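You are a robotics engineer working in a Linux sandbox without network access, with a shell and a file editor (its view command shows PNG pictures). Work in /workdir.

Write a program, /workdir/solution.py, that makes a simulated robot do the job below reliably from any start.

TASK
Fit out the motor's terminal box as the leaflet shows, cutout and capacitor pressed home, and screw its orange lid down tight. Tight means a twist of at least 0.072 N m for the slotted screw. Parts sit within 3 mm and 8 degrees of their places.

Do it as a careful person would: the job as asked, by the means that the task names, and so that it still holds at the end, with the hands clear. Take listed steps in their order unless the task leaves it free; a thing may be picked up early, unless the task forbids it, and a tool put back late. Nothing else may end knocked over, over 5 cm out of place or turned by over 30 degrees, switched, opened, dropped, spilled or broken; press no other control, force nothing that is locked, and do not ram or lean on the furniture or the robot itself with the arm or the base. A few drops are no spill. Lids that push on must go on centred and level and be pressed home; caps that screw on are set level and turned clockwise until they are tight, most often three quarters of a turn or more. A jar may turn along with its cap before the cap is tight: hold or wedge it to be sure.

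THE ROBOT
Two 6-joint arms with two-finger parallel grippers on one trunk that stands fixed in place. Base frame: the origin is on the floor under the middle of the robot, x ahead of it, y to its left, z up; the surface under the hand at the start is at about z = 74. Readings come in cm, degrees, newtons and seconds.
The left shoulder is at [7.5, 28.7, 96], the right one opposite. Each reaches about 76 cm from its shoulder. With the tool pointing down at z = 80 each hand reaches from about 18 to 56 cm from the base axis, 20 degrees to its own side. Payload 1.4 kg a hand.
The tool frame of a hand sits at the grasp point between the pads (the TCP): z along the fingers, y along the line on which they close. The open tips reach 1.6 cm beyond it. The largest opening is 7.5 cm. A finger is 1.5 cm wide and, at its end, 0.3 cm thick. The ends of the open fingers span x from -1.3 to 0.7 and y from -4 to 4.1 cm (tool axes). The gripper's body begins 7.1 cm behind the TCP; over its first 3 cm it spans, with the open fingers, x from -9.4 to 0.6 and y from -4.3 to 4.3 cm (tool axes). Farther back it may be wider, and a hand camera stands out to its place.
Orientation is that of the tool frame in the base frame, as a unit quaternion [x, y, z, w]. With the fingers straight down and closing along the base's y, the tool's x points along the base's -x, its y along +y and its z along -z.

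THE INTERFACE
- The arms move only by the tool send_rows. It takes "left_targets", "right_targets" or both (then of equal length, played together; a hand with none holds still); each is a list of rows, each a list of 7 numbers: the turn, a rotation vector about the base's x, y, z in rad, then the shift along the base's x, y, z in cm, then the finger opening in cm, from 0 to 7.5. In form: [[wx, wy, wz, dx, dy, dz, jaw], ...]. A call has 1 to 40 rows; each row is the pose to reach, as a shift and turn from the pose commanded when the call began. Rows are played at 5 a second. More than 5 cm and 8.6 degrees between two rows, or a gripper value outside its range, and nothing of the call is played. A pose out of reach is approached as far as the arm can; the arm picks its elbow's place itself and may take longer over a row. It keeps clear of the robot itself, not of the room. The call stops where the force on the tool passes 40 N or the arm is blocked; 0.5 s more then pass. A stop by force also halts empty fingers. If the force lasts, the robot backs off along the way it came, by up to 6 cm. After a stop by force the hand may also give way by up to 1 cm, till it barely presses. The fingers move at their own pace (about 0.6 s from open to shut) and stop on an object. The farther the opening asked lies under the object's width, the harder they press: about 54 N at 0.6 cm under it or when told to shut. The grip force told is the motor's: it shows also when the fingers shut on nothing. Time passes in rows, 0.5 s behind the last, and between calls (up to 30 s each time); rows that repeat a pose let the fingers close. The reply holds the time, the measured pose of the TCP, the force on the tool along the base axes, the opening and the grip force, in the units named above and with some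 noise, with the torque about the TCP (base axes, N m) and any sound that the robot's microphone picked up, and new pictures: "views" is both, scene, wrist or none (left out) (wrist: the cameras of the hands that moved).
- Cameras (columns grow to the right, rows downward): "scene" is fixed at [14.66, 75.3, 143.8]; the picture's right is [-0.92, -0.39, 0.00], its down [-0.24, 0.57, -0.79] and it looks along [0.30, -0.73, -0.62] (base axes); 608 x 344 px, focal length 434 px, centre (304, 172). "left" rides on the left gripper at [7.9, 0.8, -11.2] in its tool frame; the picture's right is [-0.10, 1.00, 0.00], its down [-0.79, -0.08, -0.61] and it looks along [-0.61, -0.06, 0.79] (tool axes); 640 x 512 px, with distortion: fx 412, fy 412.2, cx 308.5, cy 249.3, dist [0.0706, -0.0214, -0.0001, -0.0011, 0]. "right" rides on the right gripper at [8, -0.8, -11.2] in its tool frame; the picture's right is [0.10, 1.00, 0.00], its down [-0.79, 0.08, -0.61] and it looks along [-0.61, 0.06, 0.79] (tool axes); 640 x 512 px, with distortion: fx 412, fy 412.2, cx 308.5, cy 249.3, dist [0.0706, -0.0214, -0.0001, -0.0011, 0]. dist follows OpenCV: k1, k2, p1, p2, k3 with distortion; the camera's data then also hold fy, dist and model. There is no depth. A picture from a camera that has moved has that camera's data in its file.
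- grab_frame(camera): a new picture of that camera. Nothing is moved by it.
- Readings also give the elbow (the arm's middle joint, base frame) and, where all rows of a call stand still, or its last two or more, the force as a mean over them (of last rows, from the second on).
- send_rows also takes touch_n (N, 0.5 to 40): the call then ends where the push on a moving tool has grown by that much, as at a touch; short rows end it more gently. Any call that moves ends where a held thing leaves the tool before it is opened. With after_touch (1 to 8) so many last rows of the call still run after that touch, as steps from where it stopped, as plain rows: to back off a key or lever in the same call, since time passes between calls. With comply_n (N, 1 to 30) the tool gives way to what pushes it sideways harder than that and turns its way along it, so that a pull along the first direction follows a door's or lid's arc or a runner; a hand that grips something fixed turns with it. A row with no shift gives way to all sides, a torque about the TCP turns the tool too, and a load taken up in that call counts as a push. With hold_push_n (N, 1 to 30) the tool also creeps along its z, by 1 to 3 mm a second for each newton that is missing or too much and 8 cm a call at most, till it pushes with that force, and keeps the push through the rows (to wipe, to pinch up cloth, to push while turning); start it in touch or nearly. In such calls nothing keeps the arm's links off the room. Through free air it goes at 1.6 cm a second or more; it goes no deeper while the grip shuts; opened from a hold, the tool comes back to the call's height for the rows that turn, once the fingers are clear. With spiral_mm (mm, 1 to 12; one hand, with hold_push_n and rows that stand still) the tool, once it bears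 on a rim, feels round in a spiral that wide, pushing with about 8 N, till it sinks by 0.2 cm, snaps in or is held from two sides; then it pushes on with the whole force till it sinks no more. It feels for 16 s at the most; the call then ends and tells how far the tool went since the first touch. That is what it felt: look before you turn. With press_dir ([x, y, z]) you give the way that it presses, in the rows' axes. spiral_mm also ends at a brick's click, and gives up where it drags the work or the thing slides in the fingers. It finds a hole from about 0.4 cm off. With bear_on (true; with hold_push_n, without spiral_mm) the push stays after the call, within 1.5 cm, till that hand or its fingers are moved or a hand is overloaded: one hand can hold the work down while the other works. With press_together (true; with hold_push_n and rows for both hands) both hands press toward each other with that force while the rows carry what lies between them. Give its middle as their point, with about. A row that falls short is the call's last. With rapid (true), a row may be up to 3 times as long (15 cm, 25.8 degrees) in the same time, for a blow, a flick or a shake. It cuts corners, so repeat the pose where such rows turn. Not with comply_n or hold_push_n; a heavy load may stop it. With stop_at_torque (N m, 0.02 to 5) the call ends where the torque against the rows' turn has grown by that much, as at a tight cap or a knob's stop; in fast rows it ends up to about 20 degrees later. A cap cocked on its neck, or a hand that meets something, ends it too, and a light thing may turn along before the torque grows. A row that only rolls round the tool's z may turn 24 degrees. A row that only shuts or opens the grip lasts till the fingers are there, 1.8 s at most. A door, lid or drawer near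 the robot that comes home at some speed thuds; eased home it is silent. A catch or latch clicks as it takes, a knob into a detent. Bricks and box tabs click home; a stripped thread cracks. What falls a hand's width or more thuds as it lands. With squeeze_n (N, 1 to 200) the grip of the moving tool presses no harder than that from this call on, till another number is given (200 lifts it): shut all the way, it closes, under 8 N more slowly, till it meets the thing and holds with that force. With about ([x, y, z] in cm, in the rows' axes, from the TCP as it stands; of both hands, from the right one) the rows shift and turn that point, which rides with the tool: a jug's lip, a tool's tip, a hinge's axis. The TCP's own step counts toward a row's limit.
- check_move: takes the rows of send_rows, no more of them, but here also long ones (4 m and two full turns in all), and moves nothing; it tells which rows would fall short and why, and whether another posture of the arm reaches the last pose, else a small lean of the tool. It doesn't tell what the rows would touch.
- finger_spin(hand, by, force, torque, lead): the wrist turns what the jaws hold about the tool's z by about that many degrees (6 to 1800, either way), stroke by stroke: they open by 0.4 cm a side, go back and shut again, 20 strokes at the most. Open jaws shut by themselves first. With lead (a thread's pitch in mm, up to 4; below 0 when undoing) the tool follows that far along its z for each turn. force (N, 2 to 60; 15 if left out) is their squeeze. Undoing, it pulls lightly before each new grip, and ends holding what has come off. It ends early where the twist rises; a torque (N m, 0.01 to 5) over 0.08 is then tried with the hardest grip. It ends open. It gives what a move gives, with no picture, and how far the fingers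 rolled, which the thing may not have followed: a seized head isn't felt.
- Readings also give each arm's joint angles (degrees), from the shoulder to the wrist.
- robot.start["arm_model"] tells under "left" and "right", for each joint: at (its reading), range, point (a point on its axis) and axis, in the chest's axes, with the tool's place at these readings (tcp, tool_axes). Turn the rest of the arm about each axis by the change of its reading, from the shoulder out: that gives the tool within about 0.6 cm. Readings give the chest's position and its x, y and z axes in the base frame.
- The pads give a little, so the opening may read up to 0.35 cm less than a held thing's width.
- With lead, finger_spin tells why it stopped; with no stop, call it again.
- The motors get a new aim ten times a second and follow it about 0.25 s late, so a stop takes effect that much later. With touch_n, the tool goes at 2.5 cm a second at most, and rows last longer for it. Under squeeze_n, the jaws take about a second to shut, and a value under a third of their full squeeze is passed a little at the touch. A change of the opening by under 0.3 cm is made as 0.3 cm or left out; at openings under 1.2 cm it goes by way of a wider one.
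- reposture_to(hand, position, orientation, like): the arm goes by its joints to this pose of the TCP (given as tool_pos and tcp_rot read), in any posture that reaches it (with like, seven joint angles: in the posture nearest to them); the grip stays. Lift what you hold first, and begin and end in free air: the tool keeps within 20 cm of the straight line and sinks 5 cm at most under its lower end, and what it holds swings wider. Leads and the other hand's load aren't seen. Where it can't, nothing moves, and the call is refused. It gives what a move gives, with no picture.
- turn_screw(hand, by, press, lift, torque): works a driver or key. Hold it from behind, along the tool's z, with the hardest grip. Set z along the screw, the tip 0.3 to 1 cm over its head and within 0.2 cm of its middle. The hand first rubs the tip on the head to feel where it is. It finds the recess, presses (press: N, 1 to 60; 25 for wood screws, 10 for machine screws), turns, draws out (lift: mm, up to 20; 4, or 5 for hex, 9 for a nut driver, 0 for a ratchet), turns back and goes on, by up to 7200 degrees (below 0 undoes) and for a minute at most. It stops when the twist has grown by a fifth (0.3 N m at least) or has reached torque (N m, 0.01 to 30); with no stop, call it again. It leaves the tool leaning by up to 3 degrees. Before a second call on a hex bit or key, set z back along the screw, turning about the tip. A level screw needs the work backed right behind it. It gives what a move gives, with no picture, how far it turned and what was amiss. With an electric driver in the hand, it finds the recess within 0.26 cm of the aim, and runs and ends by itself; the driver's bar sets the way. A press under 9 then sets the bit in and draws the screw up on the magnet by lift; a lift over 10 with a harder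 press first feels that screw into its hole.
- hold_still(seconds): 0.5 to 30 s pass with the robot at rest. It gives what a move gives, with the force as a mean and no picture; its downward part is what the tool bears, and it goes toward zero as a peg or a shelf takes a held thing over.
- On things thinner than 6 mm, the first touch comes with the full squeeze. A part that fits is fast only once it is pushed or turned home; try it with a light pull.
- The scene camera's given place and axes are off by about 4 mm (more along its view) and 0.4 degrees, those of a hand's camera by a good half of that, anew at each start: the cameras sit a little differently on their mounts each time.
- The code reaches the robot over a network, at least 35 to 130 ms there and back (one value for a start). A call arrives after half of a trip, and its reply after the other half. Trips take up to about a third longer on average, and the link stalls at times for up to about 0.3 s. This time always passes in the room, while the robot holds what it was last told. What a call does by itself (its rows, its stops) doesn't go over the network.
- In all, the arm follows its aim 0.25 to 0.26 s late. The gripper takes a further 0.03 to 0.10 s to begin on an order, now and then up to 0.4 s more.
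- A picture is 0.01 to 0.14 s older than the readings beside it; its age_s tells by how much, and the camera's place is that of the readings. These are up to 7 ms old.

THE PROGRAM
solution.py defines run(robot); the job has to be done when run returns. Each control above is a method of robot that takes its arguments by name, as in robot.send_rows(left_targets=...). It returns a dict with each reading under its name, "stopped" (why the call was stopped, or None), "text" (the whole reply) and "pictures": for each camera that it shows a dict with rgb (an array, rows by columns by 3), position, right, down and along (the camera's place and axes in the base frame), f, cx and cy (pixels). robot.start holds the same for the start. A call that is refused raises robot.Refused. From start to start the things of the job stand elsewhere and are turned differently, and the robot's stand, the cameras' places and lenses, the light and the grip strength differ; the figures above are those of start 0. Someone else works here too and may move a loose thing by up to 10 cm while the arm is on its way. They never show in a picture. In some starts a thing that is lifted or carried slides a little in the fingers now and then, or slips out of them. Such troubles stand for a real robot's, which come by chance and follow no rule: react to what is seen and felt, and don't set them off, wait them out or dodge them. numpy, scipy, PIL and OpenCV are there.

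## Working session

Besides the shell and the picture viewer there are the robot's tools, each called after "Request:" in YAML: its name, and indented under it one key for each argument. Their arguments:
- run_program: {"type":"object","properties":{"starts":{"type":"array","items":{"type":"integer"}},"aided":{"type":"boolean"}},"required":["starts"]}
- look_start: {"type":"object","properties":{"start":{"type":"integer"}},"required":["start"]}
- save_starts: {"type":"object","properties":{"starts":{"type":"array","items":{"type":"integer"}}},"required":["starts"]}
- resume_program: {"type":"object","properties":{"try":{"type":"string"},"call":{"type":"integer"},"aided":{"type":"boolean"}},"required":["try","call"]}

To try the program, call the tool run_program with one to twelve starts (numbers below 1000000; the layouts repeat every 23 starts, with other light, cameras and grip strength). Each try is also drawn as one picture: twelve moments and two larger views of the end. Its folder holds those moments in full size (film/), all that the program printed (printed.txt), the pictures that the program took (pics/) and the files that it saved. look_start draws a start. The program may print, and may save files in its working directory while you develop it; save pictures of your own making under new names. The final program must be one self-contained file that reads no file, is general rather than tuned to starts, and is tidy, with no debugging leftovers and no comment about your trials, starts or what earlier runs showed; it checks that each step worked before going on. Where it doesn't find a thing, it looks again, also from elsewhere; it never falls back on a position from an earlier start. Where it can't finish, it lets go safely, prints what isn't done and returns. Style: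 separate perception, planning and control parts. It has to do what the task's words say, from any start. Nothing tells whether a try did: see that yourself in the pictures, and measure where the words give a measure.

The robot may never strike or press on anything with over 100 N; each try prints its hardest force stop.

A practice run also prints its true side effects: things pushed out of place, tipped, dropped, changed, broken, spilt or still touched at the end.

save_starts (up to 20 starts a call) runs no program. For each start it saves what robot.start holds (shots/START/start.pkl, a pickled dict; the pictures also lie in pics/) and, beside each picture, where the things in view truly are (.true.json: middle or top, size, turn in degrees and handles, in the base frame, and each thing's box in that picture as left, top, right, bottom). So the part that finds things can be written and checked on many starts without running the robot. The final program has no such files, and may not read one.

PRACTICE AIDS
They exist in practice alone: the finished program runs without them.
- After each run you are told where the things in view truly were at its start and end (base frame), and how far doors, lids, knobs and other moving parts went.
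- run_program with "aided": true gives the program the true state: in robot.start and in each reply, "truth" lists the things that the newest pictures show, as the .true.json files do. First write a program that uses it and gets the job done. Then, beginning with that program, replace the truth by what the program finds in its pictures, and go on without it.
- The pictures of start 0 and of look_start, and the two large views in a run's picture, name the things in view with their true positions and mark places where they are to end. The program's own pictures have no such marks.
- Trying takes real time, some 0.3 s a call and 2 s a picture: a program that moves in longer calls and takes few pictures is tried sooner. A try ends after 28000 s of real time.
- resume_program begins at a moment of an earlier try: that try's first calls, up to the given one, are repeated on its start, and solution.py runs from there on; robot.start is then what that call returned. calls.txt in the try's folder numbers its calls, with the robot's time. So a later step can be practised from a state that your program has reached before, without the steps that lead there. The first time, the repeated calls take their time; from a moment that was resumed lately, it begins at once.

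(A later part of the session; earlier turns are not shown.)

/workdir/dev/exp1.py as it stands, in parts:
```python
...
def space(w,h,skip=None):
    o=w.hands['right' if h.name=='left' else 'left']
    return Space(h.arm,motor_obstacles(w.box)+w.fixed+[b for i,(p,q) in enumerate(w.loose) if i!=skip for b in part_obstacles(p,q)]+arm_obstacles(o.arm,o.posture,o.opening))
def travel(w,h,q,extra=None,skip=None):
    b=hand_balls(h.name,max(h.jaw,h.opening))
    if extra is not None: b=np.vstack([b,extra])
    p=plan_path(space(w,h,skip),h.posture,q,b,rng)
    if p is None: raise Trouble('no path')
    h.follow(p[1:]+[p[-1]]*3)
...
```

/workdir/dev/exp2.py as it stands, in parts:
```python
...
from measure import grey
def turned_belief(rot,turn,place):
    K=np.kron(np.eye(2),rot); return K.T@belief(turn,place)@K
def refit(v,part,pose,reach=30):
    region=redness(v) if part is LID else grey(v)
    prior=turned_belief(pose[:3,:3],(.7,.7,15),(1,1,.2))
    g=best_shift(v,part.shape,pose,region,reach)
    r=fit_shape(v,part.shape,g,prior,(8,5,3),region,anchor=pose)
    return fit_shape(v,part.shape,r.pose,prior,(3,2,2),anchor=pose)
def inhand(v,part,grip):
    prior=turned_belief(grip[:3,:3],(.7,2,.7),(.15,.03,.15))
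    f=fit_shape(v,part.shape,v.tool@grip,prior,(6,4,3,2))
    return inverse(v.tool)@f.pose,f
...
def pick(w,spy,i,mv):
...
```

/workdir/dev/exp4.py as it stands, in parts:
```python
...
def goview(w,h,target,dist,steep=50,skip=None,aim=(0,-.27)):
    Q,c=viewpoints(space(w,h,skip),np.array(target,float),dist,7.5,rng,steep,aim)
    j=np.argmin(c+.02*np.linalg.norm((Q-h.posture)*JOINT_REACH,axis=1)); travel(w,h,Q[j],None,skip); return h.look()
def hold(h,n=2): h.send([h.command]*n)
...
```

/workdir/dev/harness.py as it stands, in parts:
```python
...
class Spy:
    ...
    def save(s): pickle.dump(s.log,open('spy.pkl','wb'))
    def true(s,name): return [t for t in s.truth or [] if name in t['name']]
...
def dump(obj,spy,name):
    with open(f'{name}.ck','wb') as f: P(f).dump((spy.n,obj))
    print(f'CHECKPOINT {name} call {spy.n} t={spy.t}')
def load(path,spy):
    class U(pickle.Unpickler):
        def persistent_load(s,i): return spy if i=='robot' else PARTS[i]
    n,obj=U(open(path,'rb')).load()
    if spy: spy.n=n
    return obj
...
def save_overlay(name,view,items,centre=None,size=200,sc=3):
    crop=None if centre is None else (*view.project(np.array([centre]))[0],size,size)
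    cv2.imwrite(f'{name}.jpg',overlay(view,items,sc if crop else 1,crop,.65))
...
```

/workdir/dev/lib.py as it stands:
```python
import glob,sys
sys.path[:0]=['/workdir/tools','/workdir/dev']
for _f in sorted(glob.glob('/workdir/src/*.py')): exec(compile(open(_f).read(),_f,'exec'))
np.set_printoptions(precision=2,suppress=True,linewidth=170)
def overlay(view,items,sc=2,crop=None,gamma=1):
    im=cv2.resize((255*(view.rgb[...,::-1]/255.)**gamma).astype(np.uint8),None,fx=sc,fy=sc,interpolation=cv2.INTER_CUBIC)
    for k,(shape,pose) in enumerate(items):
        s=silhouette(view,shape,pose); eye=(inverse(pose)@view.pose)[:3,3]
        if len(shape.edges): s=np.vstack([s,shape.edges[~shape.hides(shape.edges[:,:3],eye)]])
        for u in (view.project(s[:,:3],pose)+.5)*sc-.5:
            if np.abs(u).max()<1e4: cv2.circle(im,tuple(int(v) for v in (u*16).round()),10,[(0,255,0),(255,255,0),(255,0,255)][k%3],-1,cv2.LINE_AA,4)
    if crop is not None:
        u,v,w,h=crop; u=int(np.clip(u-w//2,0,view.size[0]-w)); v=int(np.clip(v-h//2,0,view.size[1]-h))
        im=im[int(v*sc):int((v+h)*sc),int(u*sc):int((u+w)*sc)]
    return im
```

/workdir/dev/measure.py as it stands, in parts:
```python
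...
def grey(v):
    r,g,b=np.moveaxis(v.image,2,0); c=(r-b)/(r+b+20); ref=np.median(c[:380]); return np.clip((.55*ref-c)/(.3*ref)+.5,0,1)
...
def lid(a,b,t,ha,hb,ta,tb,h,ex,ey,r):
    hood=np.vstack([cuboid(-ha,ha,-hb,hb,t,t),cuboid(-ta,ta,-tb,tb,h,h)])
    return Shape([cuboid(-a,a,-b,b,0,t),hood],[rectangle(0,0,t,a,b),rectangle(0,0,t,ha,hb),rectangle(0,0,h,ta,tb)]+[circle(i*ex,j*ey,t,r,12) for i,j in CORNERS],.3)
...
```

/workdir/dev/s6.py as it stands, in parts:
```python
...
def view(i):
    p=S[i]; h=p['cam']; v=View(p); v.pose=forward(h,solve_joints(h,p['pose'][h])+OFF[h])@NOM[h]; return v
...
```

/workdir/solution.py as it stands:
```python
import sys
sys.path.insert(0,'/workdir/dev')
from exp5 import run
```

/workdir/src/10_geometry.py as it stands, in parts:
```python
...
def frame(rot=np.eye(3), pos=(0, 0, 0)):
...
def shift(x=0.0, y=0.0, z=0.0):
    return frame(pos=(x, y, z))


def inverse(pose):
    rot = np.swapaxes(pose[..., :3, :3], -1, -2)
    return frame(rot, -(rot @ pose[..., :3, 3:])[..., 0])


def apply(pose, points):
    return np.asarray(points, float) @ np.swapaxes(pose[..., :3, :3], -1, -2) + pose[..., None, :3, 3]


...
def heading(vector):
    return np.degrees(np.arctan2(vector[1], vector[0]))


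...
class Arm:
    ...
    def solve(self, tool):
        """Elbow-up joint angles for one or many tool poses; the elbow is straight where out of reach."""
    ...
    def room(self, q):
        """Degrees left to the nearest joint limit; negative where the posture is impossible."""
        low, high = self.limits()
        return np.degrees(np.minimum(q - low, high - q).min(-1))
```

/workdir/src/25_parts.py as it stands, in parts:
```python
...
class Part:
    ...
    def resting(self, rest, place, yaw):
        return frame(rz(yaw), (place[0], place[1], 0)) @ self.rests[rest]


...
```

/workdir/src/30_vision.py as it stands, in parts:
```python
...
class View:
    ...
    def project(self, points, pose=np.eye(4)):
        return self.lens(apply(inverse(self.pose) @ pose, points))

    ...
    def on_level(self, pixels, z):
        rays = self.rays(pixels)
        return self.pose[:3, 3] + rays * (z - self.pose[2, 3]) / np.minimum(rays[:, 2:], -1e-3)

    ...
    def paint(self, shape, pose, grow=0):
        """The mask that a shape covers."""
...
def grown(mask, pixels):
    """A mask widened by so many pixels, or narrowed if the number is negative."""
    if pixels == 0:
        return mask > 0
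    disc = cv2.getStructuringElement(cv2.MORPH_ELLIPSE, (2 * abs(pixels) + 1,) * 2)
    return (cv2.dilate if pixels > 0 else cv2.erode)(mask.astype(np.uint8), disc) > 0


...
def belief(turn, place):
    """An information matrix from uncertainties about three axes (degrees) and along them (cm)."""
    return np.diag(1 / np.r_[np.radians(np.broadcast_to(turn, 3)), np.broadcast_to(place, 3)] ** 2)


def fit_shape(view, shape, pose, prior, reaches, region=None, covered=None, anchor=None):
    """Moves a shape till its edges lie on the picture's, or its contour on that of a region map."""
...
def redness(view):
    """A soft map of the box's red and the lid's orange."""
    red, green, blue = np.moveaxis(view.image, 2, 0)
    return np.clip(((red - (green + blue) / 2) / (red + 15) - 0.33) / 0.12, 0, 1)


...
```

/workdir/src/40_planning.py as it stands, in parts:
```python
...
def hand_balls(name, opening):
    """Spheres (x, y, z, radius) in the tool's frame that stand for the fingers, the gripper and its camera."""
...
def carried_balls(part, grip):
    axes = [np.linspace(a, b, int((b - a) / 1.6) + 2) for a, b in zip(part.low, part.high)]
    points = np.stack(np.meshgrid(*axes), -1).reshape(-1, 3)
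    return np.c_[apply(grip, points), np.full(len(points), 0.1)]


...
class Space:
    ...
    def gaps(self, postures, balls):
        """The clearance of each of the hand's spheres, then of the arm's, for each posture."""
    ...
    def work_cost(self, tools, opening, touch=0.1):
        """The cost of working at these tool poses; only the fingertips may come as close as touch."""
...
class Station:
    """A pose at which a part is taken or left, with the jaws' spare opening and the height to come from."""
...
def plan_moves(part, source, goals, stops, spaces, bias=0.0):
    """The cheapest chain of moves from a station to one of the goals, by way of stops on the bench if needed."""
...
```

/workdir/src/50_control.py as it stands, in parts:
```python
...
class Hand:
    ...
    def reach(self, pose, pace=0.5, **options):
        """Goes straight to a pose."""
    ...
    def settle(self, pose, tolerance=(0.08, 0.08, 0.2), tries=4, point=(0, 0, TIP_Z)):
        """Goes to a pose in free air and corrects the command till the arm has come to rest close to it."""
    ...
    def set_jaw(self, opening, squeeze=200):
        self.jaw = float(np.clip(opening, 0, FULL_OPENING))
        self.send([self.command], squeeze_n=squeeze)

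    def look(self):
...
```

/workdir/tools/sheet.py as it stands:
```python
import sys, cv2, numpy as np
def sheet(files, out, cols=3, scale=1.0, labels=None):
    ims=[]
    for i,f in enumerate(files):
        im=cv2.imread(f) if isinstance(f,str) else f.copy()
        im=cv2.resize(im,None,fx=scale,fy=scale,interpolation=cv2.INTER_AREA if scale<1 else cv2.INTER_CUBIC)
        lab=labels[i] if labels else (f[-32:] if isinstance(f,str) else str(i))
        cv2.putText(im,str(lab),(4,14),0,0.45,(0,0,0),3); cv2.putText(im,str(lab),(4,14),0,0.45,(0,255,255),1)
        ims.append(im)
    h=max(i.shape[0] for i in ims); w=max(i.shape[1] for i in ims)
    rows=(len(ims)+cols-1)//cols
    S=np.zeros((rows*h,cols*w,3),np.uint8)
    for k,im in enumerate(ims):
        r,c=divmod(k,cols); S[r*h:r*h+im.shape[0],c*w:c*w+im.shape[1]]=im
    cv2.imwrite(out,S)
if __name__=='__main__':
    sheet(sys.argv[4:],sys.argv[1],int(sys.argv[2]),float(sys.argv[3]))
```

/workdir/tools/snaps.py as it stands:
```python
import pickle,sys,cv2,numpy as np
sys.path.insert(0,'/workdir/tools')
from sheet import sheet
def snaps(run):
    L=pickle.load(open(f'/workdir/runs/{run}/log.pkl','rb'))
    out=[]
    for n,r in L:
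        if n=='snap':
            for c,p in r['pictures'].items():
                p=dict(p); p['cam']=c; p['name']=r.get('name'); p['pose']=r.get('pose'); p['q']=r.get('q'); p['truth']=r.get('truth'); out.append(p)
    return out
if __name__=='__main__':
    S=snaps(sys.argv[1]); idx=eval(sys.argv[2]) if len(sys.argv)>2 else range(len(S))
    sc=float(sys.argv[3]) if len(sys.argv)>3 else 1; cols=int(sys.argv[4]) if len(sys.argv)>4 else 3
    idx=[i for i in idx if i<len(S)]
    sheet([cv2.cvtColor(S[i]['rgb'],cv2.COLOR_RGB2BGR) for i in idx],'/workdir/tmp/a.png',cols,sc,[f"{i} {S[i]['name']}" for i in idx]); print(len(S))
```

Request:
resume_program:
  try: "017_start4"
  call: 75
  aided: true

```text
start 4: the program ran to its end; ended at 217 s after 12 calls; force stops 0; side effects: tb screw is still touched; picture: runs/018_start4/film.png
truly, at the start (base frame, cm): terminal block middle [35.9, 6.1, 74.7], turned 180.0 degrees; cable grommet middle [33.9, -13.7, 74.9], turned -34.0 degrees; hooded box lid middle [53.6, -30.8, 75.7], turned -82.0 degrees; thermal cutout middle [61.4, 31.4, 74.9], turned 158.0 degrees; run capacitor middle [31.1, 30.4, 75.5], turned -16.0 degrees; slotted screw middle [33.1, -4.5, 74.3], turned -113.0 degrees; slotted screw middle [38.9, -8.4, 74.3], turned -95.0 degrees; slotted screw middle [33.6, -25.1, 74.4], turned 21.0 degrees; slotted screw middle [39.9, -4.0, 74.4], turned 22.0 degrees; open pump motor middle [50.5, -0.9, 81.3], turned -90.0 degrees; flat screwdriver middle [60.0, 23.2, 85.3], turned -86.0 degrees
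truly, at the end (base frame, cm): terminal block middle [35.9, 6.1, 74.7], turned 180.0 degrees; cable grommet middle [33.9, -13.7, 74.9], turned -34.0 degrees; hooded box lid middle [50.5, 0.0, 89.9], turned 90.0 degrees; run capacitor middle [31.1, 30.4, 75.5], turned -16.0 degrees; slotted screw middle [32.5, -4.4, 76.6], turned -29.0 degrees; slotted screw middle [38.9, -8.4, 74.3], turned -95.0 degrees; slotted screw middle [39.9, -4.0, 74.4], turned 22.0 degrees; open pump motor middle [50.5, -0.9, 81.3], turned -90.0 degrees; flat screwdriver middle [60.0, 23.2, 85.3], turned -86.0 degrees; blue wound pole middle [40.1, -45.0, 76.8], turned 0.0 degrees; blue wound pole middle [47.1, -45.0, 76.8], turned 0.0 degrees
5 0 right 9.2 -36 44
5 1 right 9.7 -31 49
5 2 right 9.2 -31 49
5 3 left 16.9 20 -60
6 0 right 9.2 -36 44
6 1 right 9.8 -31 49
6 2 right 9.2 -31 49
7 0 right 11.8 35 -45
7 1 right 11.8 35 -45
7 2 right 11.8 35 -45
far 0.32967032967032966 [ 7.64  0.01 -1.21 -0.14 -0.9  -0.82]
refit 0.27 [-0.03 -0.01  0.   -0.06  0.23 -0.23] dz 0.020066962444772685
down [0.32 0.35 0.21] [-3.3 -2.5  3.7]
closed 0.81 29.1 [0.05 0.5  0.2 ]
inhand 0.68 [ 0.29 -0.    1.29] [0.26 0.   1.29] [-0.   0.9 -0. ] 0.81 [([32.5, -4.4, 76.6], 80, -29.0), ([60.0, 23.2, 85.3], 88, -86.0)] [32.32 -3.8  76.85]
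CHECKPOINT held call 87 t=216.6
```

```bash
cd /workdir/runs/018_start4; ls; python3 ../../tools/sheet.py ../../tmp/a.png 3 0.7 far.jpg *_pre.jpg *_held.jpg
```

```text
81_pre.jpg
87_held.jpg
calls.txt
far.jpg
film
film.png
held.ck
pics
printed.txt
solution.py
spy.pkl
```

View /workdir/tmp/a.png

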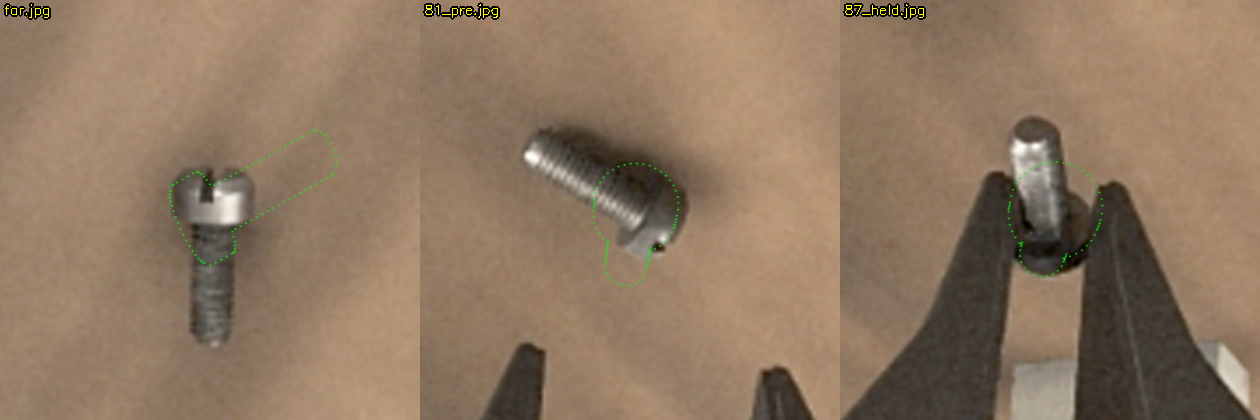

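```bash
cd /workdir; python3 tools/sheet.py tmp/a.png 4 0.72 $(for s in 1 2 3 5 7 9 11 14 18 19 1000 777003; do echo shots/$s/pics/000_scene.png; done)
```

```text
(no output)
```

View /workdir/tmp/a.png

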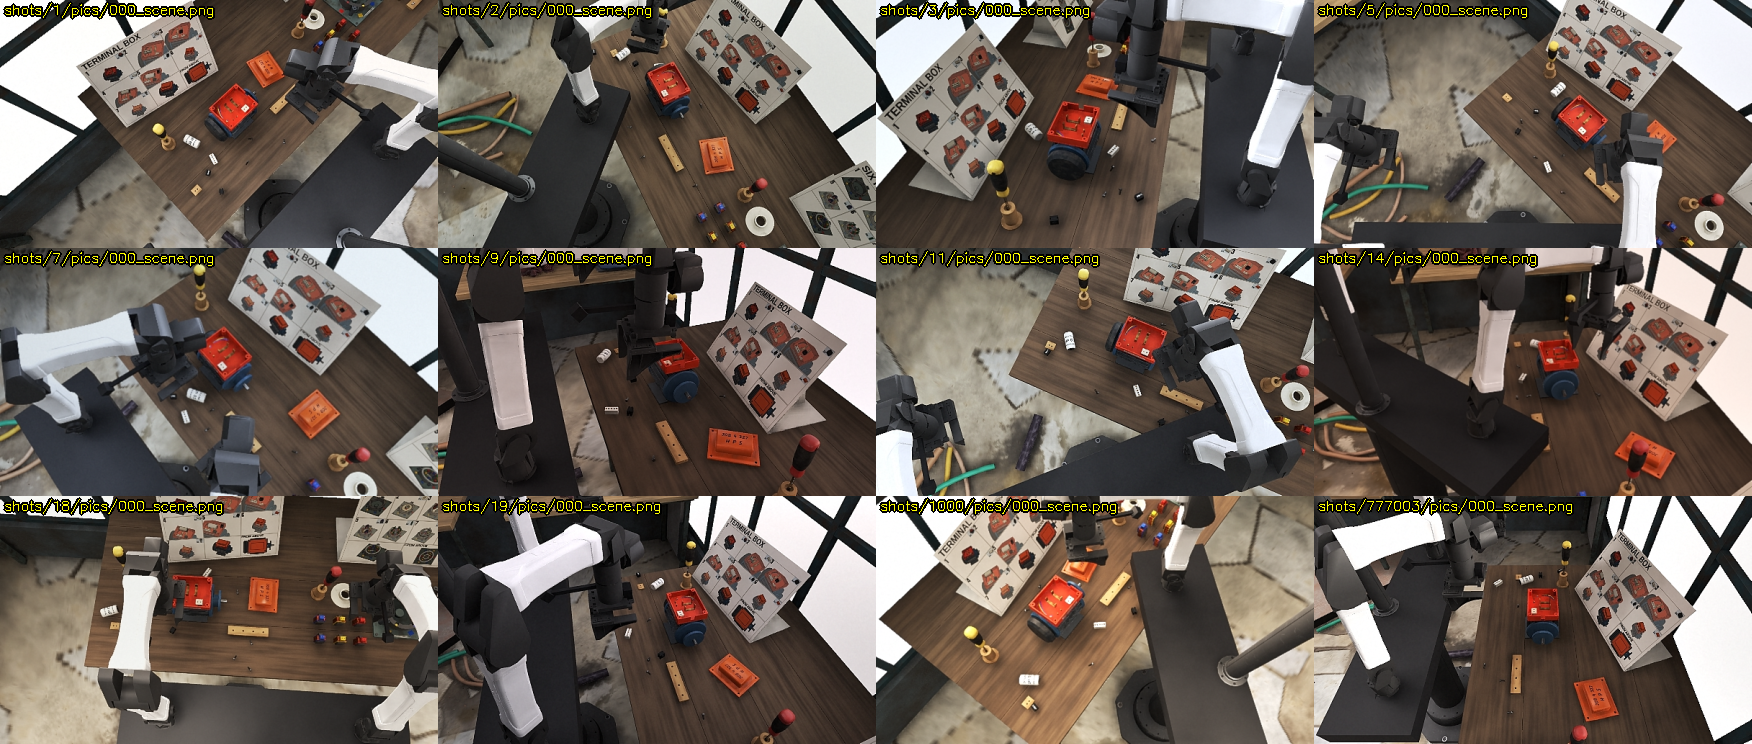

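```bash
cd /workdir; cat dev/s6.py; for r in runs/*; do [ -f $r/log.pkl ] && echo $r $(du -h $r/log.pkl|cut -f1); done; ls runs
```

```text
from lib import *
from snaps import snaps
from sheet import sheet
OFF={'left':np.radians([-0.87,0.15,0.14,0.15,2.51,1.17]),'right':np.radians([-0.03,0.06,0.38,0.13,0.41,2.18])}
NOM={'left':frame(exp_rot(np.radians([-28.45,-31.37,91.75])),(7.96,.81,-11.21)),'right':frame(exp_rot(np.radians([-30.59,-27.74,81.07])),(7.96,-.81,-11.21))}
S=snaps('006_start0')
def view(i):
    p=S[i]; h=p['cam']; v=View(p); v.pose=forward(h,solve_joints(h,p['pose'][h])+OFF[h])@NOM[h]; return v
C={'grommet':(29.9,19.4,74.9),'screw':(30.9,28.5,74.4),'cutout':(40.2,34.3,74.8),'cap':(31.5,6.4,75.5),'block':(41.1,12.1,74.7),'lid':(60.3,-17.2,75.7)}
if __name__=='__main__':
    ims=[];lab=[]
    for n,idx in (('grommet',range(0,8)),('cutout',range(17,26)),('screw',range(8,15))):
        for i in idx:
            v=view(i); u=v.project(np.array([C[n]]))[0]
            ims.append(overlay(v,[],3,(u[0],u[1],88,88),.55)); lab.append(f'{i} {S[i]["name"]}')
    sheet(ims,'/workdir/tmp/a.png',6,1,lab)
runs/004_start0 7.6M
runs/005_start2 19M
runs/006_start0 35M
runs/007_start0 12M
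runs/008_start2 1.1M
runs/011_start0 42M
runs/011_start11 21M
runs/011_start13 42M
runs/011_start2 21M
runs/011_start4 42M
002_start1
004_start0
005_start2
006_start0
007_start0
008_start2
009_start0
009_start4
010_start0
010_start4
011_start0
011_start11
011_start13
011_start2
011_start4
013_start4
013_start5
014_start4
014_start5
015_start4
016_start4
017_start4
018_start4
```

```bash
cd /workdir; cat >> src/35_finding.py <<'E'


def turned_belief(rot, turn, place):
    """A belief given about other axes, for a thing that is turned by rot against these."""
    both = np.kron(np.eye(2), rot)
    return both.T @ belief(turn, place) @ both


def cover_score(view, shape, pose, region, reach):
    """How well the shape, moved by up to reach pixels, fills a region and no more; and the moved pose."""
    flat = view.project(shape.points, pose)
    ring = int(np.clip(np.sqrt(np.ptp(flat, axis=0).prod()) / 8, 2, 8))
    corner = np.floor(flat.min(0)).astype(int) - ring - 1
    size = np.ceil(flat.max(0)).astype(int) + ring + 2 - corner
    if size.max() > 600:
        return -1.0, pose
    mask = np.zeros(size[::-1], np.uint8)
    for solid in shape.solids:
        hull = cv2.convexHull((view.project(solid, pose) - corner).astype(np.float32))
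        cv2.fillConvexPoly(mask, np.round(hull * 16).astype(np.int32), 1, shift=4)
    template = 2 * mask.astype(np.float32) - grown(mask, ring)
    offset = np.float32([[1, 0, reach - corner[0]], [0, 1, reach - corner[1]]])
    window = cv2.warpAffine(region, offset, tuple(int(s) for s in size + 2 * reach), flags=cv2.INTER_NEAREST)
    _, score, _, at = cv2.minMaxLoc(cv2.matchTemplate(window, template, cv2.TM_CCORR))
    here = view.project(pose[None, :3, 3])
    before, after = view.on_level(np.vstack([here, here + np.array(at) - reach]), pose[2, 3])
    return score / np.abs(template).sum(), frame(pose[:3, :3], pose[:3, 3] + after - before)


def match_part(view, part, poses, region, reach):
    """The best of some poses of a resting part, moved by up to reach cm and refined: (score, fit)."""
    vote = np.where(view.blind, 0, 2 * region - 1).astype(np.float32)
    pixels = int(reach * view.focal[0] / np.linalg.norm(poses[0][:3, 3] - view.pose[:3, 3])) + 1
    rough = sorted((cover_score(view, part.shape, pose, vote, pixels) for pose in poses), key=lambda s: -s[0])
    results = []
    for _, pose in rough[:3]:
        prior = turned_belief(pose[:3, :3], (0.7, 0.7, 15), (1, 1, 0.15))
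        fit = fit_shape(view, part.shape, pose, prior, (6, 4, 3), region)
        fit = fit_shape(view, part.shape, fit.pose, prior, (3, 2, 2), anchor=pose)
        results.append((cover_score(view, part.shape, fit.pose, vote, 1)[0], fit))
    return max(results, key=lambda r: r[0] + 0.3 * r[1].share)
E
python3 - <<'E'
p='/workdir/dev/exp2.py'; s=open(p).read()
a=s.index('def turned_belief'); b=s.index('def inhand')
s=s[:a]+'''def refit(v,part,pose,reach=1.2,yaws=(0,)):
    region=(redness(v) if part is LID else grey(v)).astype(np.float32)
    sc,f=match_part(v,part,[frame(rz(y)@pose[:3,:3],pose[:3,3]) for y in yaws],region,reach); print('  match',round(sc,2),round(f.share,2)); return f
'''+s[b:]
open(p,'w').write(s)
E
cat > dev/exp5.py <<'E'
from exp4 import *
def lean(P): return int(np.degrees(np.arccos(-P[2,2]))*(1 if P[2,0]>0 else -1))
def screw_options(w,only=None):
    out=[]
    for i,(p,pose) in enumerate(w.loose):
        if p is not SCREW or (only is not None and i not in only): continue
        sp=[space(w,h,i) for h in w.hands.values()]
        for k in range(4):
            mv=plan_moves(SCREW,Station(pose,1.2,2.5,-.05),[Station(w.box@frame(pos=HOLES[k]+(0,0,1.0))@g,.5,2,0) for g in SCREW.seats],lambda:[],sp)
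            if mv: out.append((mv[0].cost,i,k,mv[0])); print(i,k,mv[0].hand,round(mv[0].cost,1),lean(pose@mv[0].tool),lean(mv[0].target.pose@mv[0].tool),end=' | ')
    return sorted(out,key=lambda o:o[0])
def run(robot):
    spy=Spy(robot)
    try:
        w=load('/workdir/runs/017_start4/lid.ck',spy); h=w.hands['right']
        for i,(p,pose) in enumerate(w.loose):
            if p is not SCREW: continue
            v=goview(w,h,pose[:3,3],(14,17),25,i); f=refit(v,SCREW,pose,2,range(0,360,15)); save_overlay(f'far{i}',v,[(SCREW.shape,f.pose)],f.pose[:3,3],120,5)
            w.loose[i]=(SCREW,SCREW.resting(0,f.pose[:3,3],heading(f.pose[:3,2]))); print(heading(f.pose[:3,2]),heading(pose[:3,2]))
        c,i,k,mv=screw_options(w)[0]
        h,g=pick(w,spy,i,mv); w.now=(i,k,mv,g); dump(w,spy,'held')
    except Exception: traceback.print_exc()
    spy.save()
E
```

```text
(no output)
```

Request:
resume_program:
  try: "017_start4"
  call: 75
  aided: true

```text
start 4: the program ran to its end; ended at 179 s after 3 calls; force stops 0; side effects: none; picture: runs/019_start4/film.png
truly, at the start (base frame, cm): terminal block middle [35.9, 6.1, 74.7], turned 180.0 degrees; cable grommet middle [33.9, -13.7, 74.9], turned -34.0 degrees; hooded box lid middle [53.6, -30.8, 75.7], turned -82.0 degrees; thermal cutout middle [61.4, 31.4, 74.9], turned 158.0 degrees; run capacitor middle [31.1, 30.4, 75.5], turned -16.0 degrees; slotted screw middle [33.1, -4.5, 74.3], turned -113.0 degrees; slotted screw middle [38.9, -8.4, 74.3], turned -95.0 degrees; slotted screw middle [33.6, -25.1, 74.4], turned 21.0 degrees; slotted screw middle [39.9, -4.0, 74.4], turned 22.0 degrees; open pump motor middle [50.5, -0.9, 81.3], turned -90.0 degrees; flat screwdriver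 middle [60.0, 23.2, 85.3], turned -86.0 degrees
truly, at the end (base frame, cm): cable grommet middle [33.9, -13.7, 74.9], turned -34.0 degrees; hooded box lid middle [50.5, 0.0, 89.9], turned 90.0 degrees; run capacitor middle [31.1, 30.4, 75.5], turned -16.0 degrees; slotted screw middle [33.1, -4.5, 74.3], turned -113.0 degrees; slotted screw middle [38.9, -8.4, 74.3], turned -95.0 degrees; slotted screw middle [39.9, -4.0, 74.4], turned 22.0 degrees; open pump motor middle [50.5, -0.9, 81.3], turned -90.0 degrees; blue wound pole middle [40.1, -45.0, 76.8], turned 0.0 degrees; blue wound pole middle [47.1, -45.0, 76.8], turned 0.0 degrees; flat screwdriver middle [60.0, 23.2, 85.3], turned -86.0 degrees; cross screwdriver middle [57.7, -45.5, 84.8], turned -107.0 degrees
  match 0.55 0.86
123.66163000033406 -112.91544703081408
Traceback (most recent call last):
  File "/workdir/dev/exp5.py", line 18, in run
    v=goview(w,h,pose[:3,3],(14,17),25,i); f=refit(v,SCREW,pose,2,range(0,360,15)); save_overlay(f'far{i}',v,[(SCREW.shape,f.pose)],f.pose[:3,3],120,5)
  File "/workdir/dev/exp4.py", line 4, in goview
    j=np.argmin(c+.02*np.linalg.norm((Q-h.posture)*JOINT_REACH,axis=1)); travel(w,h,Q[j],None,skip); return h.look()
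ValueError: attempt to get argmin of an empty sequence
```

```bash
cd /workdir/runs/019_start4; python3 ../../tools/sheet.py ../../tmp/a.png 3 0.6 far*.jpg *_pre.jpg *_held.jpg
```

```text
[ WARN:0@0.015] global loadsave.cpp:275 findDecoder imread_('*_pre.jpg'): can't open/read file: check file path/integrity
Traceback (most recent call last):
  File "/workdir/runs/019_start4/../../tools/sheet.py", line 17, in <module>
    sheet(sys.argv[4:],sys.argv[1],int(sys.argv[2]),float(sys.argv[3]))
    ~~~~~^^^^^^^^^^^^^^^^^^^^^^^^^^^^^^^^^^^^^^^^^^^^^^^^^^^^^^^^^^^^^^
  File "/workdir/runs/019_start4/../../tools/sheet.py", line 6, in sheet
    im=cv2.resize(im,None,fx=scale,fy=scale,interpolation=cv2.INTER_AREA if scale<1 else cv2.INTER_CUBIC)
cv2.error: OpenCV(4.12.0) /io/opencv/modules/imgproc/src/resize.cpp:4208: error: (-215:Assertion failed) !ssize.empty() in function 'resize'
```

View /workdir/tmp/a.png

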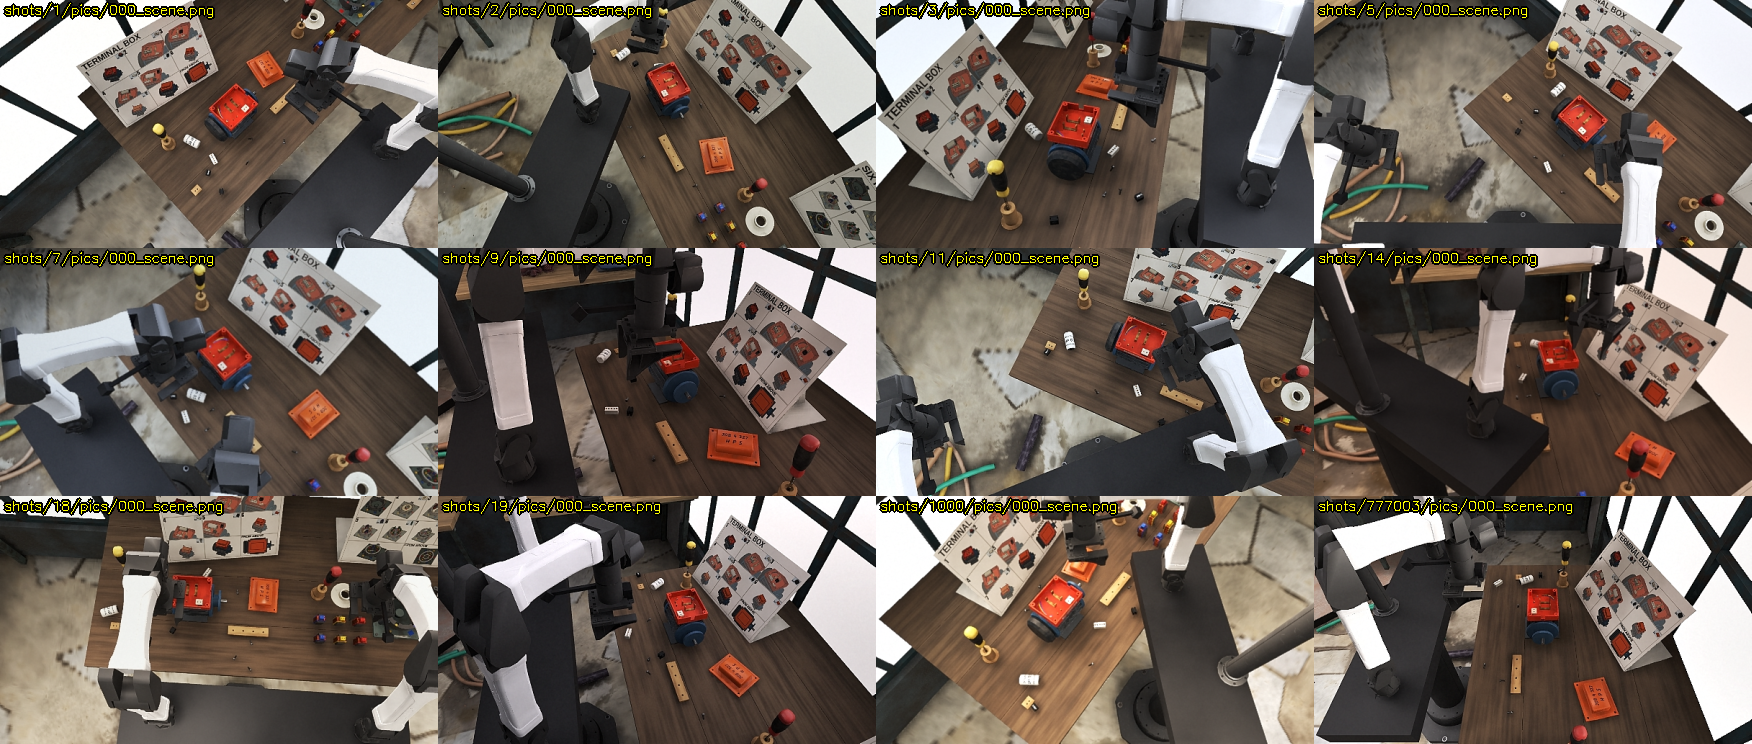

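```bash
cd /workdir; sed -i 's/(14,17),25,i/(16,24),40,i/' dev/exp5.py
```

```text
(no output)
```

Request:
resume_program:
  try: "017_start4"
  call: 75
  aided: true

```text
start 4: the program ran to its end; ended at 221 s after 19 calls; force stops 0; side effects: tb screw is still touched; picture: runs/020_start4/film.png
truly, at the start (base frame, cm): terminal block middle [35.9, 6.1, 74.7], turned 180.0 degrees; cable grommet middle [33.9, -13.7, 74.9], turned -34.0 degrees; hooded box lid middle [53.6, -30.8, 75.7], turned -82.0 degrees; thermal cutout middle [61.4, 31.4, 74.9], turned 158.0 degrees; run capacitor middle [31.1, 30.4, 75.5], turned -16.0 degrees; slotted screw middle [33.1, -4.5, 74.3], turned -113.0 degrees; slotted screw middle [38.9, -8.4, 74.3], turned -95.0 degrees; slotted screw middle [33.6, -25.1, 74.4], turned 21.0 degrees; slotted screw middle [39.9, -4.0, 74.4], turned 22.0 degrees; open pump motor middle [50.5, -0.9, 81.3], turned -90.0 degrees; flat screwdriver middle [60.0, 23.2, 85.3], turned -86.0 degrees
truly, at the end (base frame, cm): cable grommet middle [33.9, -13.7, 74.9], turned -34.0 degrees; hooded box lid middle [50.5, 0.0, 89.9], turned 90.0 degrees; run capacitor middle [31.1, 30.4, 75.5], turned -16.0 degrees; slotted screw middle [33.1, -4.5, 74.3], turned -113.0 degrees; slotted screw middle [38.7, -8.8, 76.5], turned -104.0 degrees; slotted screw middle [33.6, -25.1, 74.4], turned 21.0 degrees; slotted screw middle [39.9, -4.0, 74.4], turned 22.0 degrees; open pump motor middle [50.5, -0.9, 81.3], turned -90.0 degrees; blue wound pole middle [40.1, -45.0, 76.8], turned 0.0 degrees; blue wound pole middle [47.1, -45.0, 76.8], turned 0.0 degrees; flat screwdriver middle [60.0, 23.2, 85.3], turned -86.0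 degrees; leaflet middle [80.4, -4.3, 87.3], turned -69.0 degrees; cross screwdriver middle [57.7, -45.5, 84.8], turned -107.0 degrees; yellow wound pole middle [47.1, -52.0, 76.8], turned 0.0 degrees
  match 0.55 0.8
123.6494653658793 -112.91544703081408
  match 0.55 0.83
141.43029952024725 -94.91544703081408
  match 0.59 0.7
-158.8463822896785 21.08455296918593
  match 0.46 0.87
-157.8265452061683 22.08455296918592
5 0 right 11.2 -26 54 | 5 1 left 10.0 -41 40 | 5 2 right 10.7 -26 54 | 5 3 left 10.2 -45 35 | 6 0 right 9.9 -31 49 | 6 1 right 10.4 -31 49 | 6 2 right 9.9 -31 49 | 7 0 right 10.1 -31 49 | 7 1 right 10.5 -26 54 | 7 2 right 10.1 -31 49 | 8 0 right 9.9 -31 49 | 8 1 right 10.4 -31 49 | 8 2 right 9.9 -31 49 |   match 0.16 0.88
refit 0.88 [ 0.95 -0.33 -0.14  0.01 -0.09 -0.17] dz -0.03416119485640934
down [0.15 0.02 0.28] [-1.3  2.8  7.5]
closed 0.77 36.7 [-0.12 -0.28  0.27]
inhand 0.86 [-0.01 -0.    1.54] [-0.06 -0.01  1.53] [0.11 1.07 0.13] 0.77 [([38.7, -8.8, 76.5], 79, -104.0), ([60.0, 23.2, 85.3], 88, -86.0), ([57.7, -45.5, 84.8], 87, -107.0)] [38.21 -8.58 76.69]
CHECKPOINT held call 94 t=221.3
```

```bash
cd /workdir/runs/020_start4; python3 ../../tools/sheet.py ../../tmp/a.png 3 0.6 far*.jpg *_pre.jpg *_held.jpg
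```

```text
(no output)
```

View /workdir/tmp/a.png

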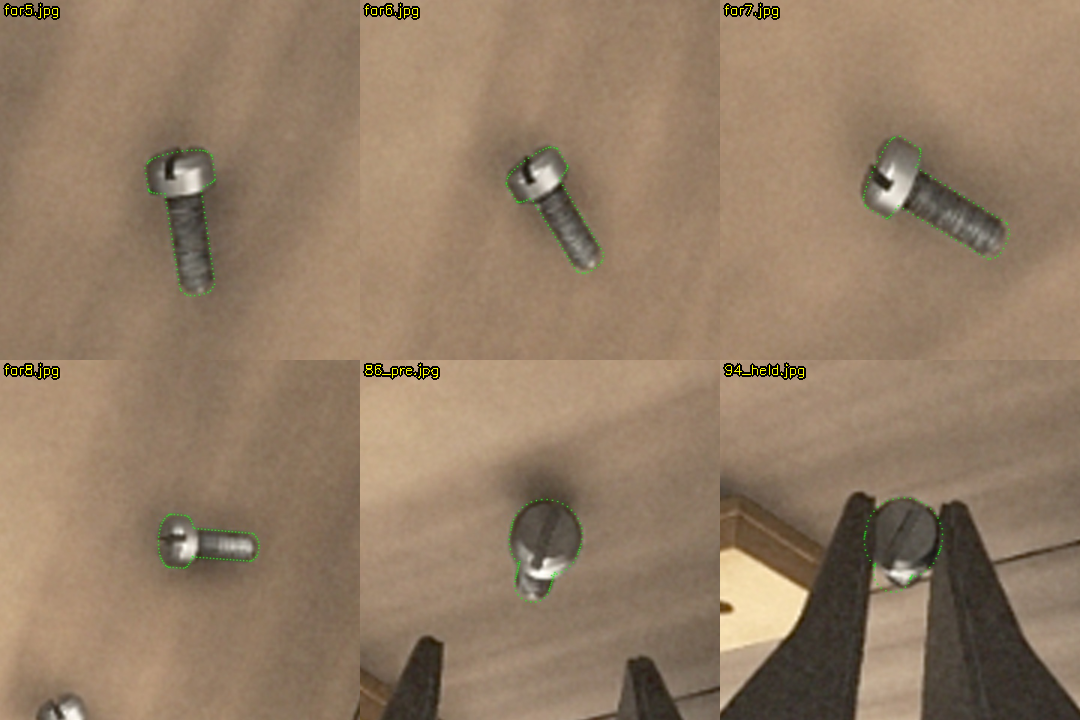

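```bash
cd /workdir; cat > dev/exp6.py <<'E'
from exp5 import *
def seen(spy,w): return [(t['centre'],t['tilt'],t['yaw']) for t in spy.true('slotted') if t['centre'][2]>80]
def run(robot):
    spy=Spy(robot)
    try:
        w=load('/workdir/runs/020_start4/held.ck',spy); i,k,mv,g=w.now; h=w.hands[mv.hand]
        rot=mv.target.pose[:3,:3]; lid=w.box.copy()
        def at(z): return frame(rot,apply(lid,[HOLES[k]+(0,0,LID_PLATE+SHANK_LENGTH+z)])[0])@inverse(g)
        def tip(): return apply(inverse(lid)@h.pose@g,[(0,0,-SHANK_LENGTH)])[0]-HOLES[k]-(0,0,LID_PLATE)
        def see(name):
            nonlocal lid,g
            v=h.look(); g,fs=inhand(v,SCREW,g); f=fit_shape(v,LID.shape,lid,belief(1,.5),(10,6,4,3,2),covered=v.paint(SCREW.shape,fs.pose,3))
            print(name,'lid',round(f.share,2),tw(inverse(lid)@f.pose),'screw',round(fs.share,2),g[:3,3],'tip',end=' '); lid=f.pose; print(tip(),h.force,seen(spy,w))
            save_overlay(f'{spy.n}_{name}',v,[(LID.shape,lid),(SCREW.shape,fs.pose)],fs.pose[:3,3],160,3)
        travel(w,h,h.arm.solve(at(1.5)),carried_balls(SCREW,g),i); see('above')
        h.settle(at(.35),(.04,.04,.15),6); see('near')
        for n in range(4):
            h.settle(at(.3),(.04,.04,.15),4); print('  aim',tip())
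            h.reach(at(-.9),.15); hold(h,1); print('  down',tip(),h.force); see('down')
            if tip()[2]<-.3: break
        w.now=(i,k,mv,g,lid); dump(w,spy,'in')
        h.set_jaw(1.8); hold(h,2); v=h.look(); print(seen(spy,w)); save_overlay(f'{spy.n}_open',v,[],apply(lid,HOLES)[k],160,3)
        h.reach(shift(z=2.5)@h.pose); v=h.look(); print(seen(spy,w)); save_overlay(f'{spy.n}_off',v,[],apply(lid,HOLES)[k],160,3); dump(w,spy,'off')
    except Exception: traceback.print_exc()
    spy.save()
E
sed -i 's/exp5/exp6/' solution.py
```

```text
(no output)
```

Request:
resume_program:
  try: "020_start4"
  call: 94
  aided: true

```text
start 4: the program ran to its end; ended at 248 s after 31 calls; force stops 0; side effects: none; picture: runs/021_start4/film.png
truly, at the start (base frame, cm): terminal block middle [35.9, 6.1, 74.7], turned 180.0 degrees; cable grommet middle [33.9, -13.7, 74.9], turned -34.0 degrees; hooded box lid middle [53.6, -30.8, 75.7], turned -82.0 degrees; thermal cutout middle [61.4, 31.4, 74.9], turned 158.0 degrees; run capacitor middle [31.1, 30.4, 75.5], turned -16.0 degrees; slotted screw middle [33.1, -4.5, 74.3], turned -113.0 degrees; slotted screw middle [38.9, -8.4, 74.3], turned -95.0 degrees; slotted screw middle [33.6, -25.1, 74.4], turned 21.0 degrees; slotted screw middle [39.9, -4.0, 74.4], turned 22.0 degrees; open pump motor middle [50.5, -0.9, 81.3], turned -90.0 degrees; flat screwdriver middle [60.0, 23.2, 85.3], turned -86.0 degrees
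truly, at the end (base frame, cm): terminal block middle [35.9, 6.1, 74.7], turned 180.0 degrees; cable grommet middle [33.9, -13.7, 74.9], turned -34.0 degrees; hooded box lid middle [50.5, 0.0, 89.9], turned 90.0 degrees; slotted screw middle [33.1, -4.5, 74.3], turned -113.0 degrees; slotted screw middle [54.8, -5.5, 89.0], turned -109.0 degrees; slotted screw middle [39.9, -4.0, 74.4], turned 22.0 degrees; open pump motor middle [50.5, -0.9, 81.3], turned -90.0 degrees; leaflet middle [80.4, -4.3, 87.3], turned -69.0 degrees; flat screwdriver middle [60.0, 23.2, 85.3], turned -86.0 degrees; cross screwdriver middle [57.7, -45.5, 84.8], turned -107.0 degrees; blue wound pole middle [47.1, -45.0, 76.8], turned 0.0 degrees; blue wound pole middle [40.1, -45.0, 76.8], turned 0.0 degrees
above lid 0.92 [ 0.34  0.04  0.15 -0.02 -0.07  0.1 ] screw 0.79 [-0.06  0.01  1.52] tip [ 0.18 -0.08  1.56] [ 0.3 -0.8  0.2] [([55.1, -5.6, 91.7], 6, -115.0)]
near lid 0.9 [ 0.05  0.    0.13 -0.09  0.09 -0.02] screw 0.94 [-0.06  0.01  1.52] tip [ 0.07 -0.09  0.44] [ 4.  -0.2  0.7] [([55.0, -5.7, 90.6], 5, -115.0)]
  aim [0.01 0.01 0.18]
  down [ 0.1   0.18 -0.28] [ 1.6 -0.2  1.6]
down lid 0.89 [-0.02 -0.09  0.39 -0.06  0.15 -0.02] screw 1.0 [-0.07  0.02  1.53] tip [ 0.12  0.02 -0.28] [ 1.6 -0.2  1.6] [([55.0, -5.5, 89.9], 5, -115.0)]
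  aim [-0.05 -0.01  0.24]
  down [ 0.08  0.   -0.24] [-1.9  0.7 -0.8]
down lid 0.9 [ 0.07 -0.18 -0.06  0.04 -0.04  0.03] screw 0.94 [-0.08  0.02  1.52] tip [ 0.05  0.02 -0.28] [-1.9  0.7 -0.8] [([54.9, -5.5, 89.9], 5, -115.0)]
  aim [-0.01  0.03  0.43]
  down [-0.03  0.05 -0.62] [-0.4  0.  -0.3]
down lid 0.92 [ 0.02 -0.07 -0.12  0.02 -0.09  0.02] screw 0.78 [-0.09  0.02  1.5 ] tip [-0.04  0.13 -0.64] [-0.4  0.  -0.3] [([54.8, -5.4, 89.5], 5, -114.0)]
CHECKPOINT in call 120 t=244.6
[([54.8, -5.5, 89.0], 0, -109.0)]
[([54.8, -5.5, 89.0], 0, -109.0)]
CHECKPOINT off call 125 t=247.9
```

```bash
cd /workdir/runs/021_start4; python3 ../../tools/sheet.py ../../tmp/a.png 4 0.7 $(ls -tr *.jpg)
```

```text
(no output)
```

View /workdir/tmp/a.png

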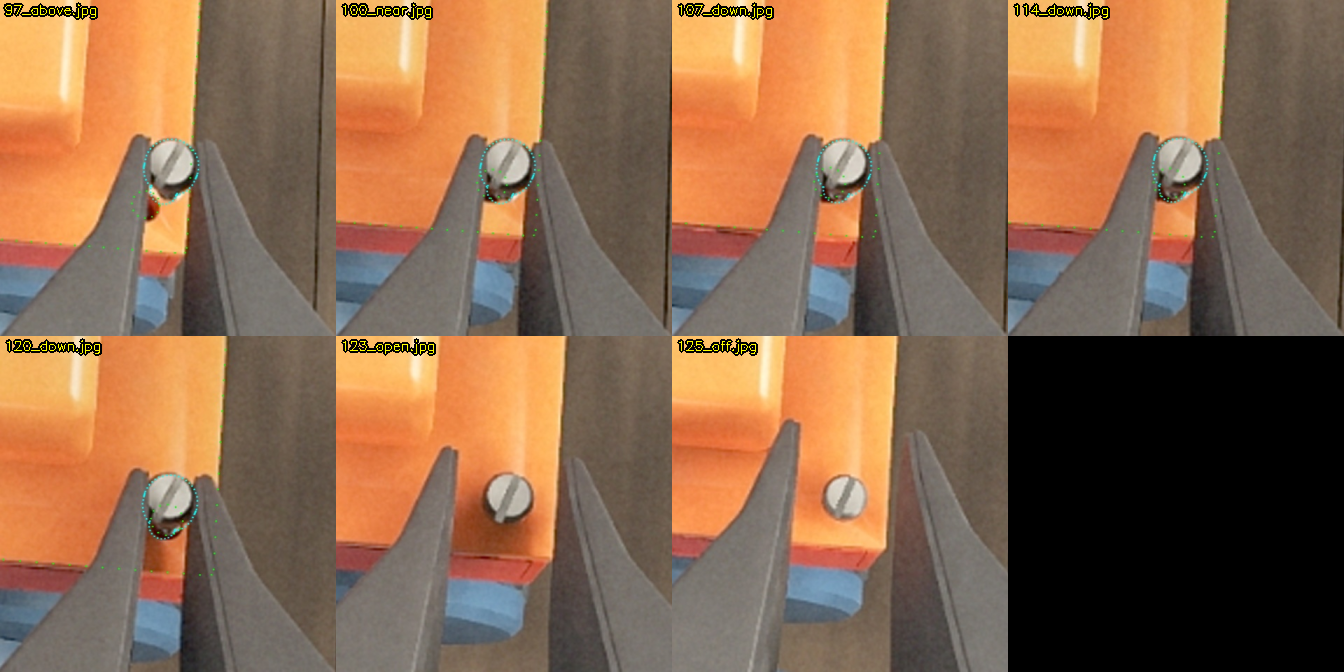

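```bash
cd /workdir; cat > dev/exp7.py <<'E'
from exp6 import *
def ranges(sp,head,tilt,pad=(0,0,1.33),opening=1.7):
    yaws=np.arange(0,360,5); T=frame(rz(yaws)@DOWN@ry(tilt),head)@shift(*(-np.array(pad)))
    ok=np.isfinite(sp.work_cost(T,opening,-.03)); q=sp.arm.solve(T)
    return yaws,ok,q
if __name__=='__main__':
    w=load('/workdir/runs/021_start4/off.ck',None)
    for k in range(4):
      for h in w.hands.values():
        for tilt in (-20,0,20):
            y,ok,q=ranges(space(w,h),apply(w.box,[HOLES[k]+(0,0,.55)])[0],tilt); print(k,h.name[0],f'{tilt:3}',''.join('#' if o else '.' for o in ok))
E
python3 dev/exp7.py
```

```text
0 l -20 ........................................................................
0 l   0 ........................................................................
0 l  20 ........................................................................
0 r -20 ........................................................................
0 r   0 .......................................................##...............
0 r  20 ........................................................................
1 l -20 ........................................................................
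1 l   0 ................##........................#.............................
1 l  20 ........................................................................
1 r -20 ........................................................................
1 r   0 ........................................................................
1 r  20 ........................................................................
2 l -20 ........................................................................
2 l   0 ........................................................................
2 l  20 ........................................................................
2 r -20 ........................................................................
2 r   0 ........................................................................
2 r  20 ........................................................................
3 l -20 ........................................................................
3 l   0 ........................................................................
3 l  20 ........................................................................
3 r -20 ........................................................................
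3 r   0 ........................................................................
3 r  20 ........................................................................
```

```bash
cd /workdir; cat > tmp/t.py <<'E'
import sys; sys.path.insert(0,'/workdir/dev')
from exp7 import *
w=load('/workdir/runs/021_start4/off.ck',None); h=w.hands['right']; sp=space(w,h)
y,ok,q=ranges(sp,apply(w.box,[HOLES[0]+(0,0,.55)])[0],0); b=hand_balls('right',1.7); G=sp.gaps(q,b)
for j in range(0,72,6): print(y[j],np.degrees(q[j]),sp.arm.room(q[j]).round(),G[j].min().round(2),G[j].argmin(),len(b),b[min(G[j].argmin(),len(b)-1)])
print(w.box)
E
python3 tmp/t.py
```

```text
0 [ 28.92  69.46  13.76  96.78  -0.   -28.92] -9.0 -0.35 53 112 [-2.04  1.27 -1.5   0.52]
30 [31.38 69.69 13.76 96.55 -0.   -1.38] -9.0 -0.06 9 112 [-0.83  1.02  1.    0.17]
60 [33.86 69.5  13.76 96.73 -0.   26.14] -9.0 -0.4 50 112 [-2.79 -1.27 -1.5   0.52]
90 [35.85 60.23 31.57 88.2  -0.   54.15] -0.0 -0.1 50 112 [-2.79 -1.27 -1.5   0.52]
120 [36.83 50.21 50.26 79.52 -0.   83.17] 8.0 0.02 0 112 [-0.51 -0.99  1.37  0.14]
150 [ 36.41  43.02  62.93  74.05  -0.   113.59] 1.0 0.02 0 112 [-0.51 -0.99  1.37  0.14]
180 [ 34.54  38.26  70.94  70.8   -0.   145.46] -30.0 0.02 0 112 [-0.51 -0.99  1.37  0.14]
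210 [ 31.66  36.47  73.87  69.66  -0.   178.34] -63.0 0.02 2 112 [-0.19 -0.99  1.37  0.14]
240 [  28.73   37.94   71.47   70.59   -0.   -148.73] -31.0 0.02 3 112 [-0.19  0.99  1.37  0.14]
270 [  26.73   42.42   63.95   73.63   -0.   -116.73] 1.0 0.02 1 112 [-0.51  0.99  1.37  0.14]
300 [ 26.17  49.39  51.75  78.86  -0.   -86.17] 9.0 0.02 1 112 [-0.51  0.99  1.37  0.14]
330 [ 27.02  58.98  33.97  87.05  -0.   -57.02] 1.0 0.02 1 112 [-0.51  0.99  1.37  0.14]
[[ 1.   -0.    0.   50.8 ]
 [ 0.    1.    0.   -0.17]
 [ 0.    0.    1.   88.6 ]
 [ 0.    0.    0.    1.  ]]
```

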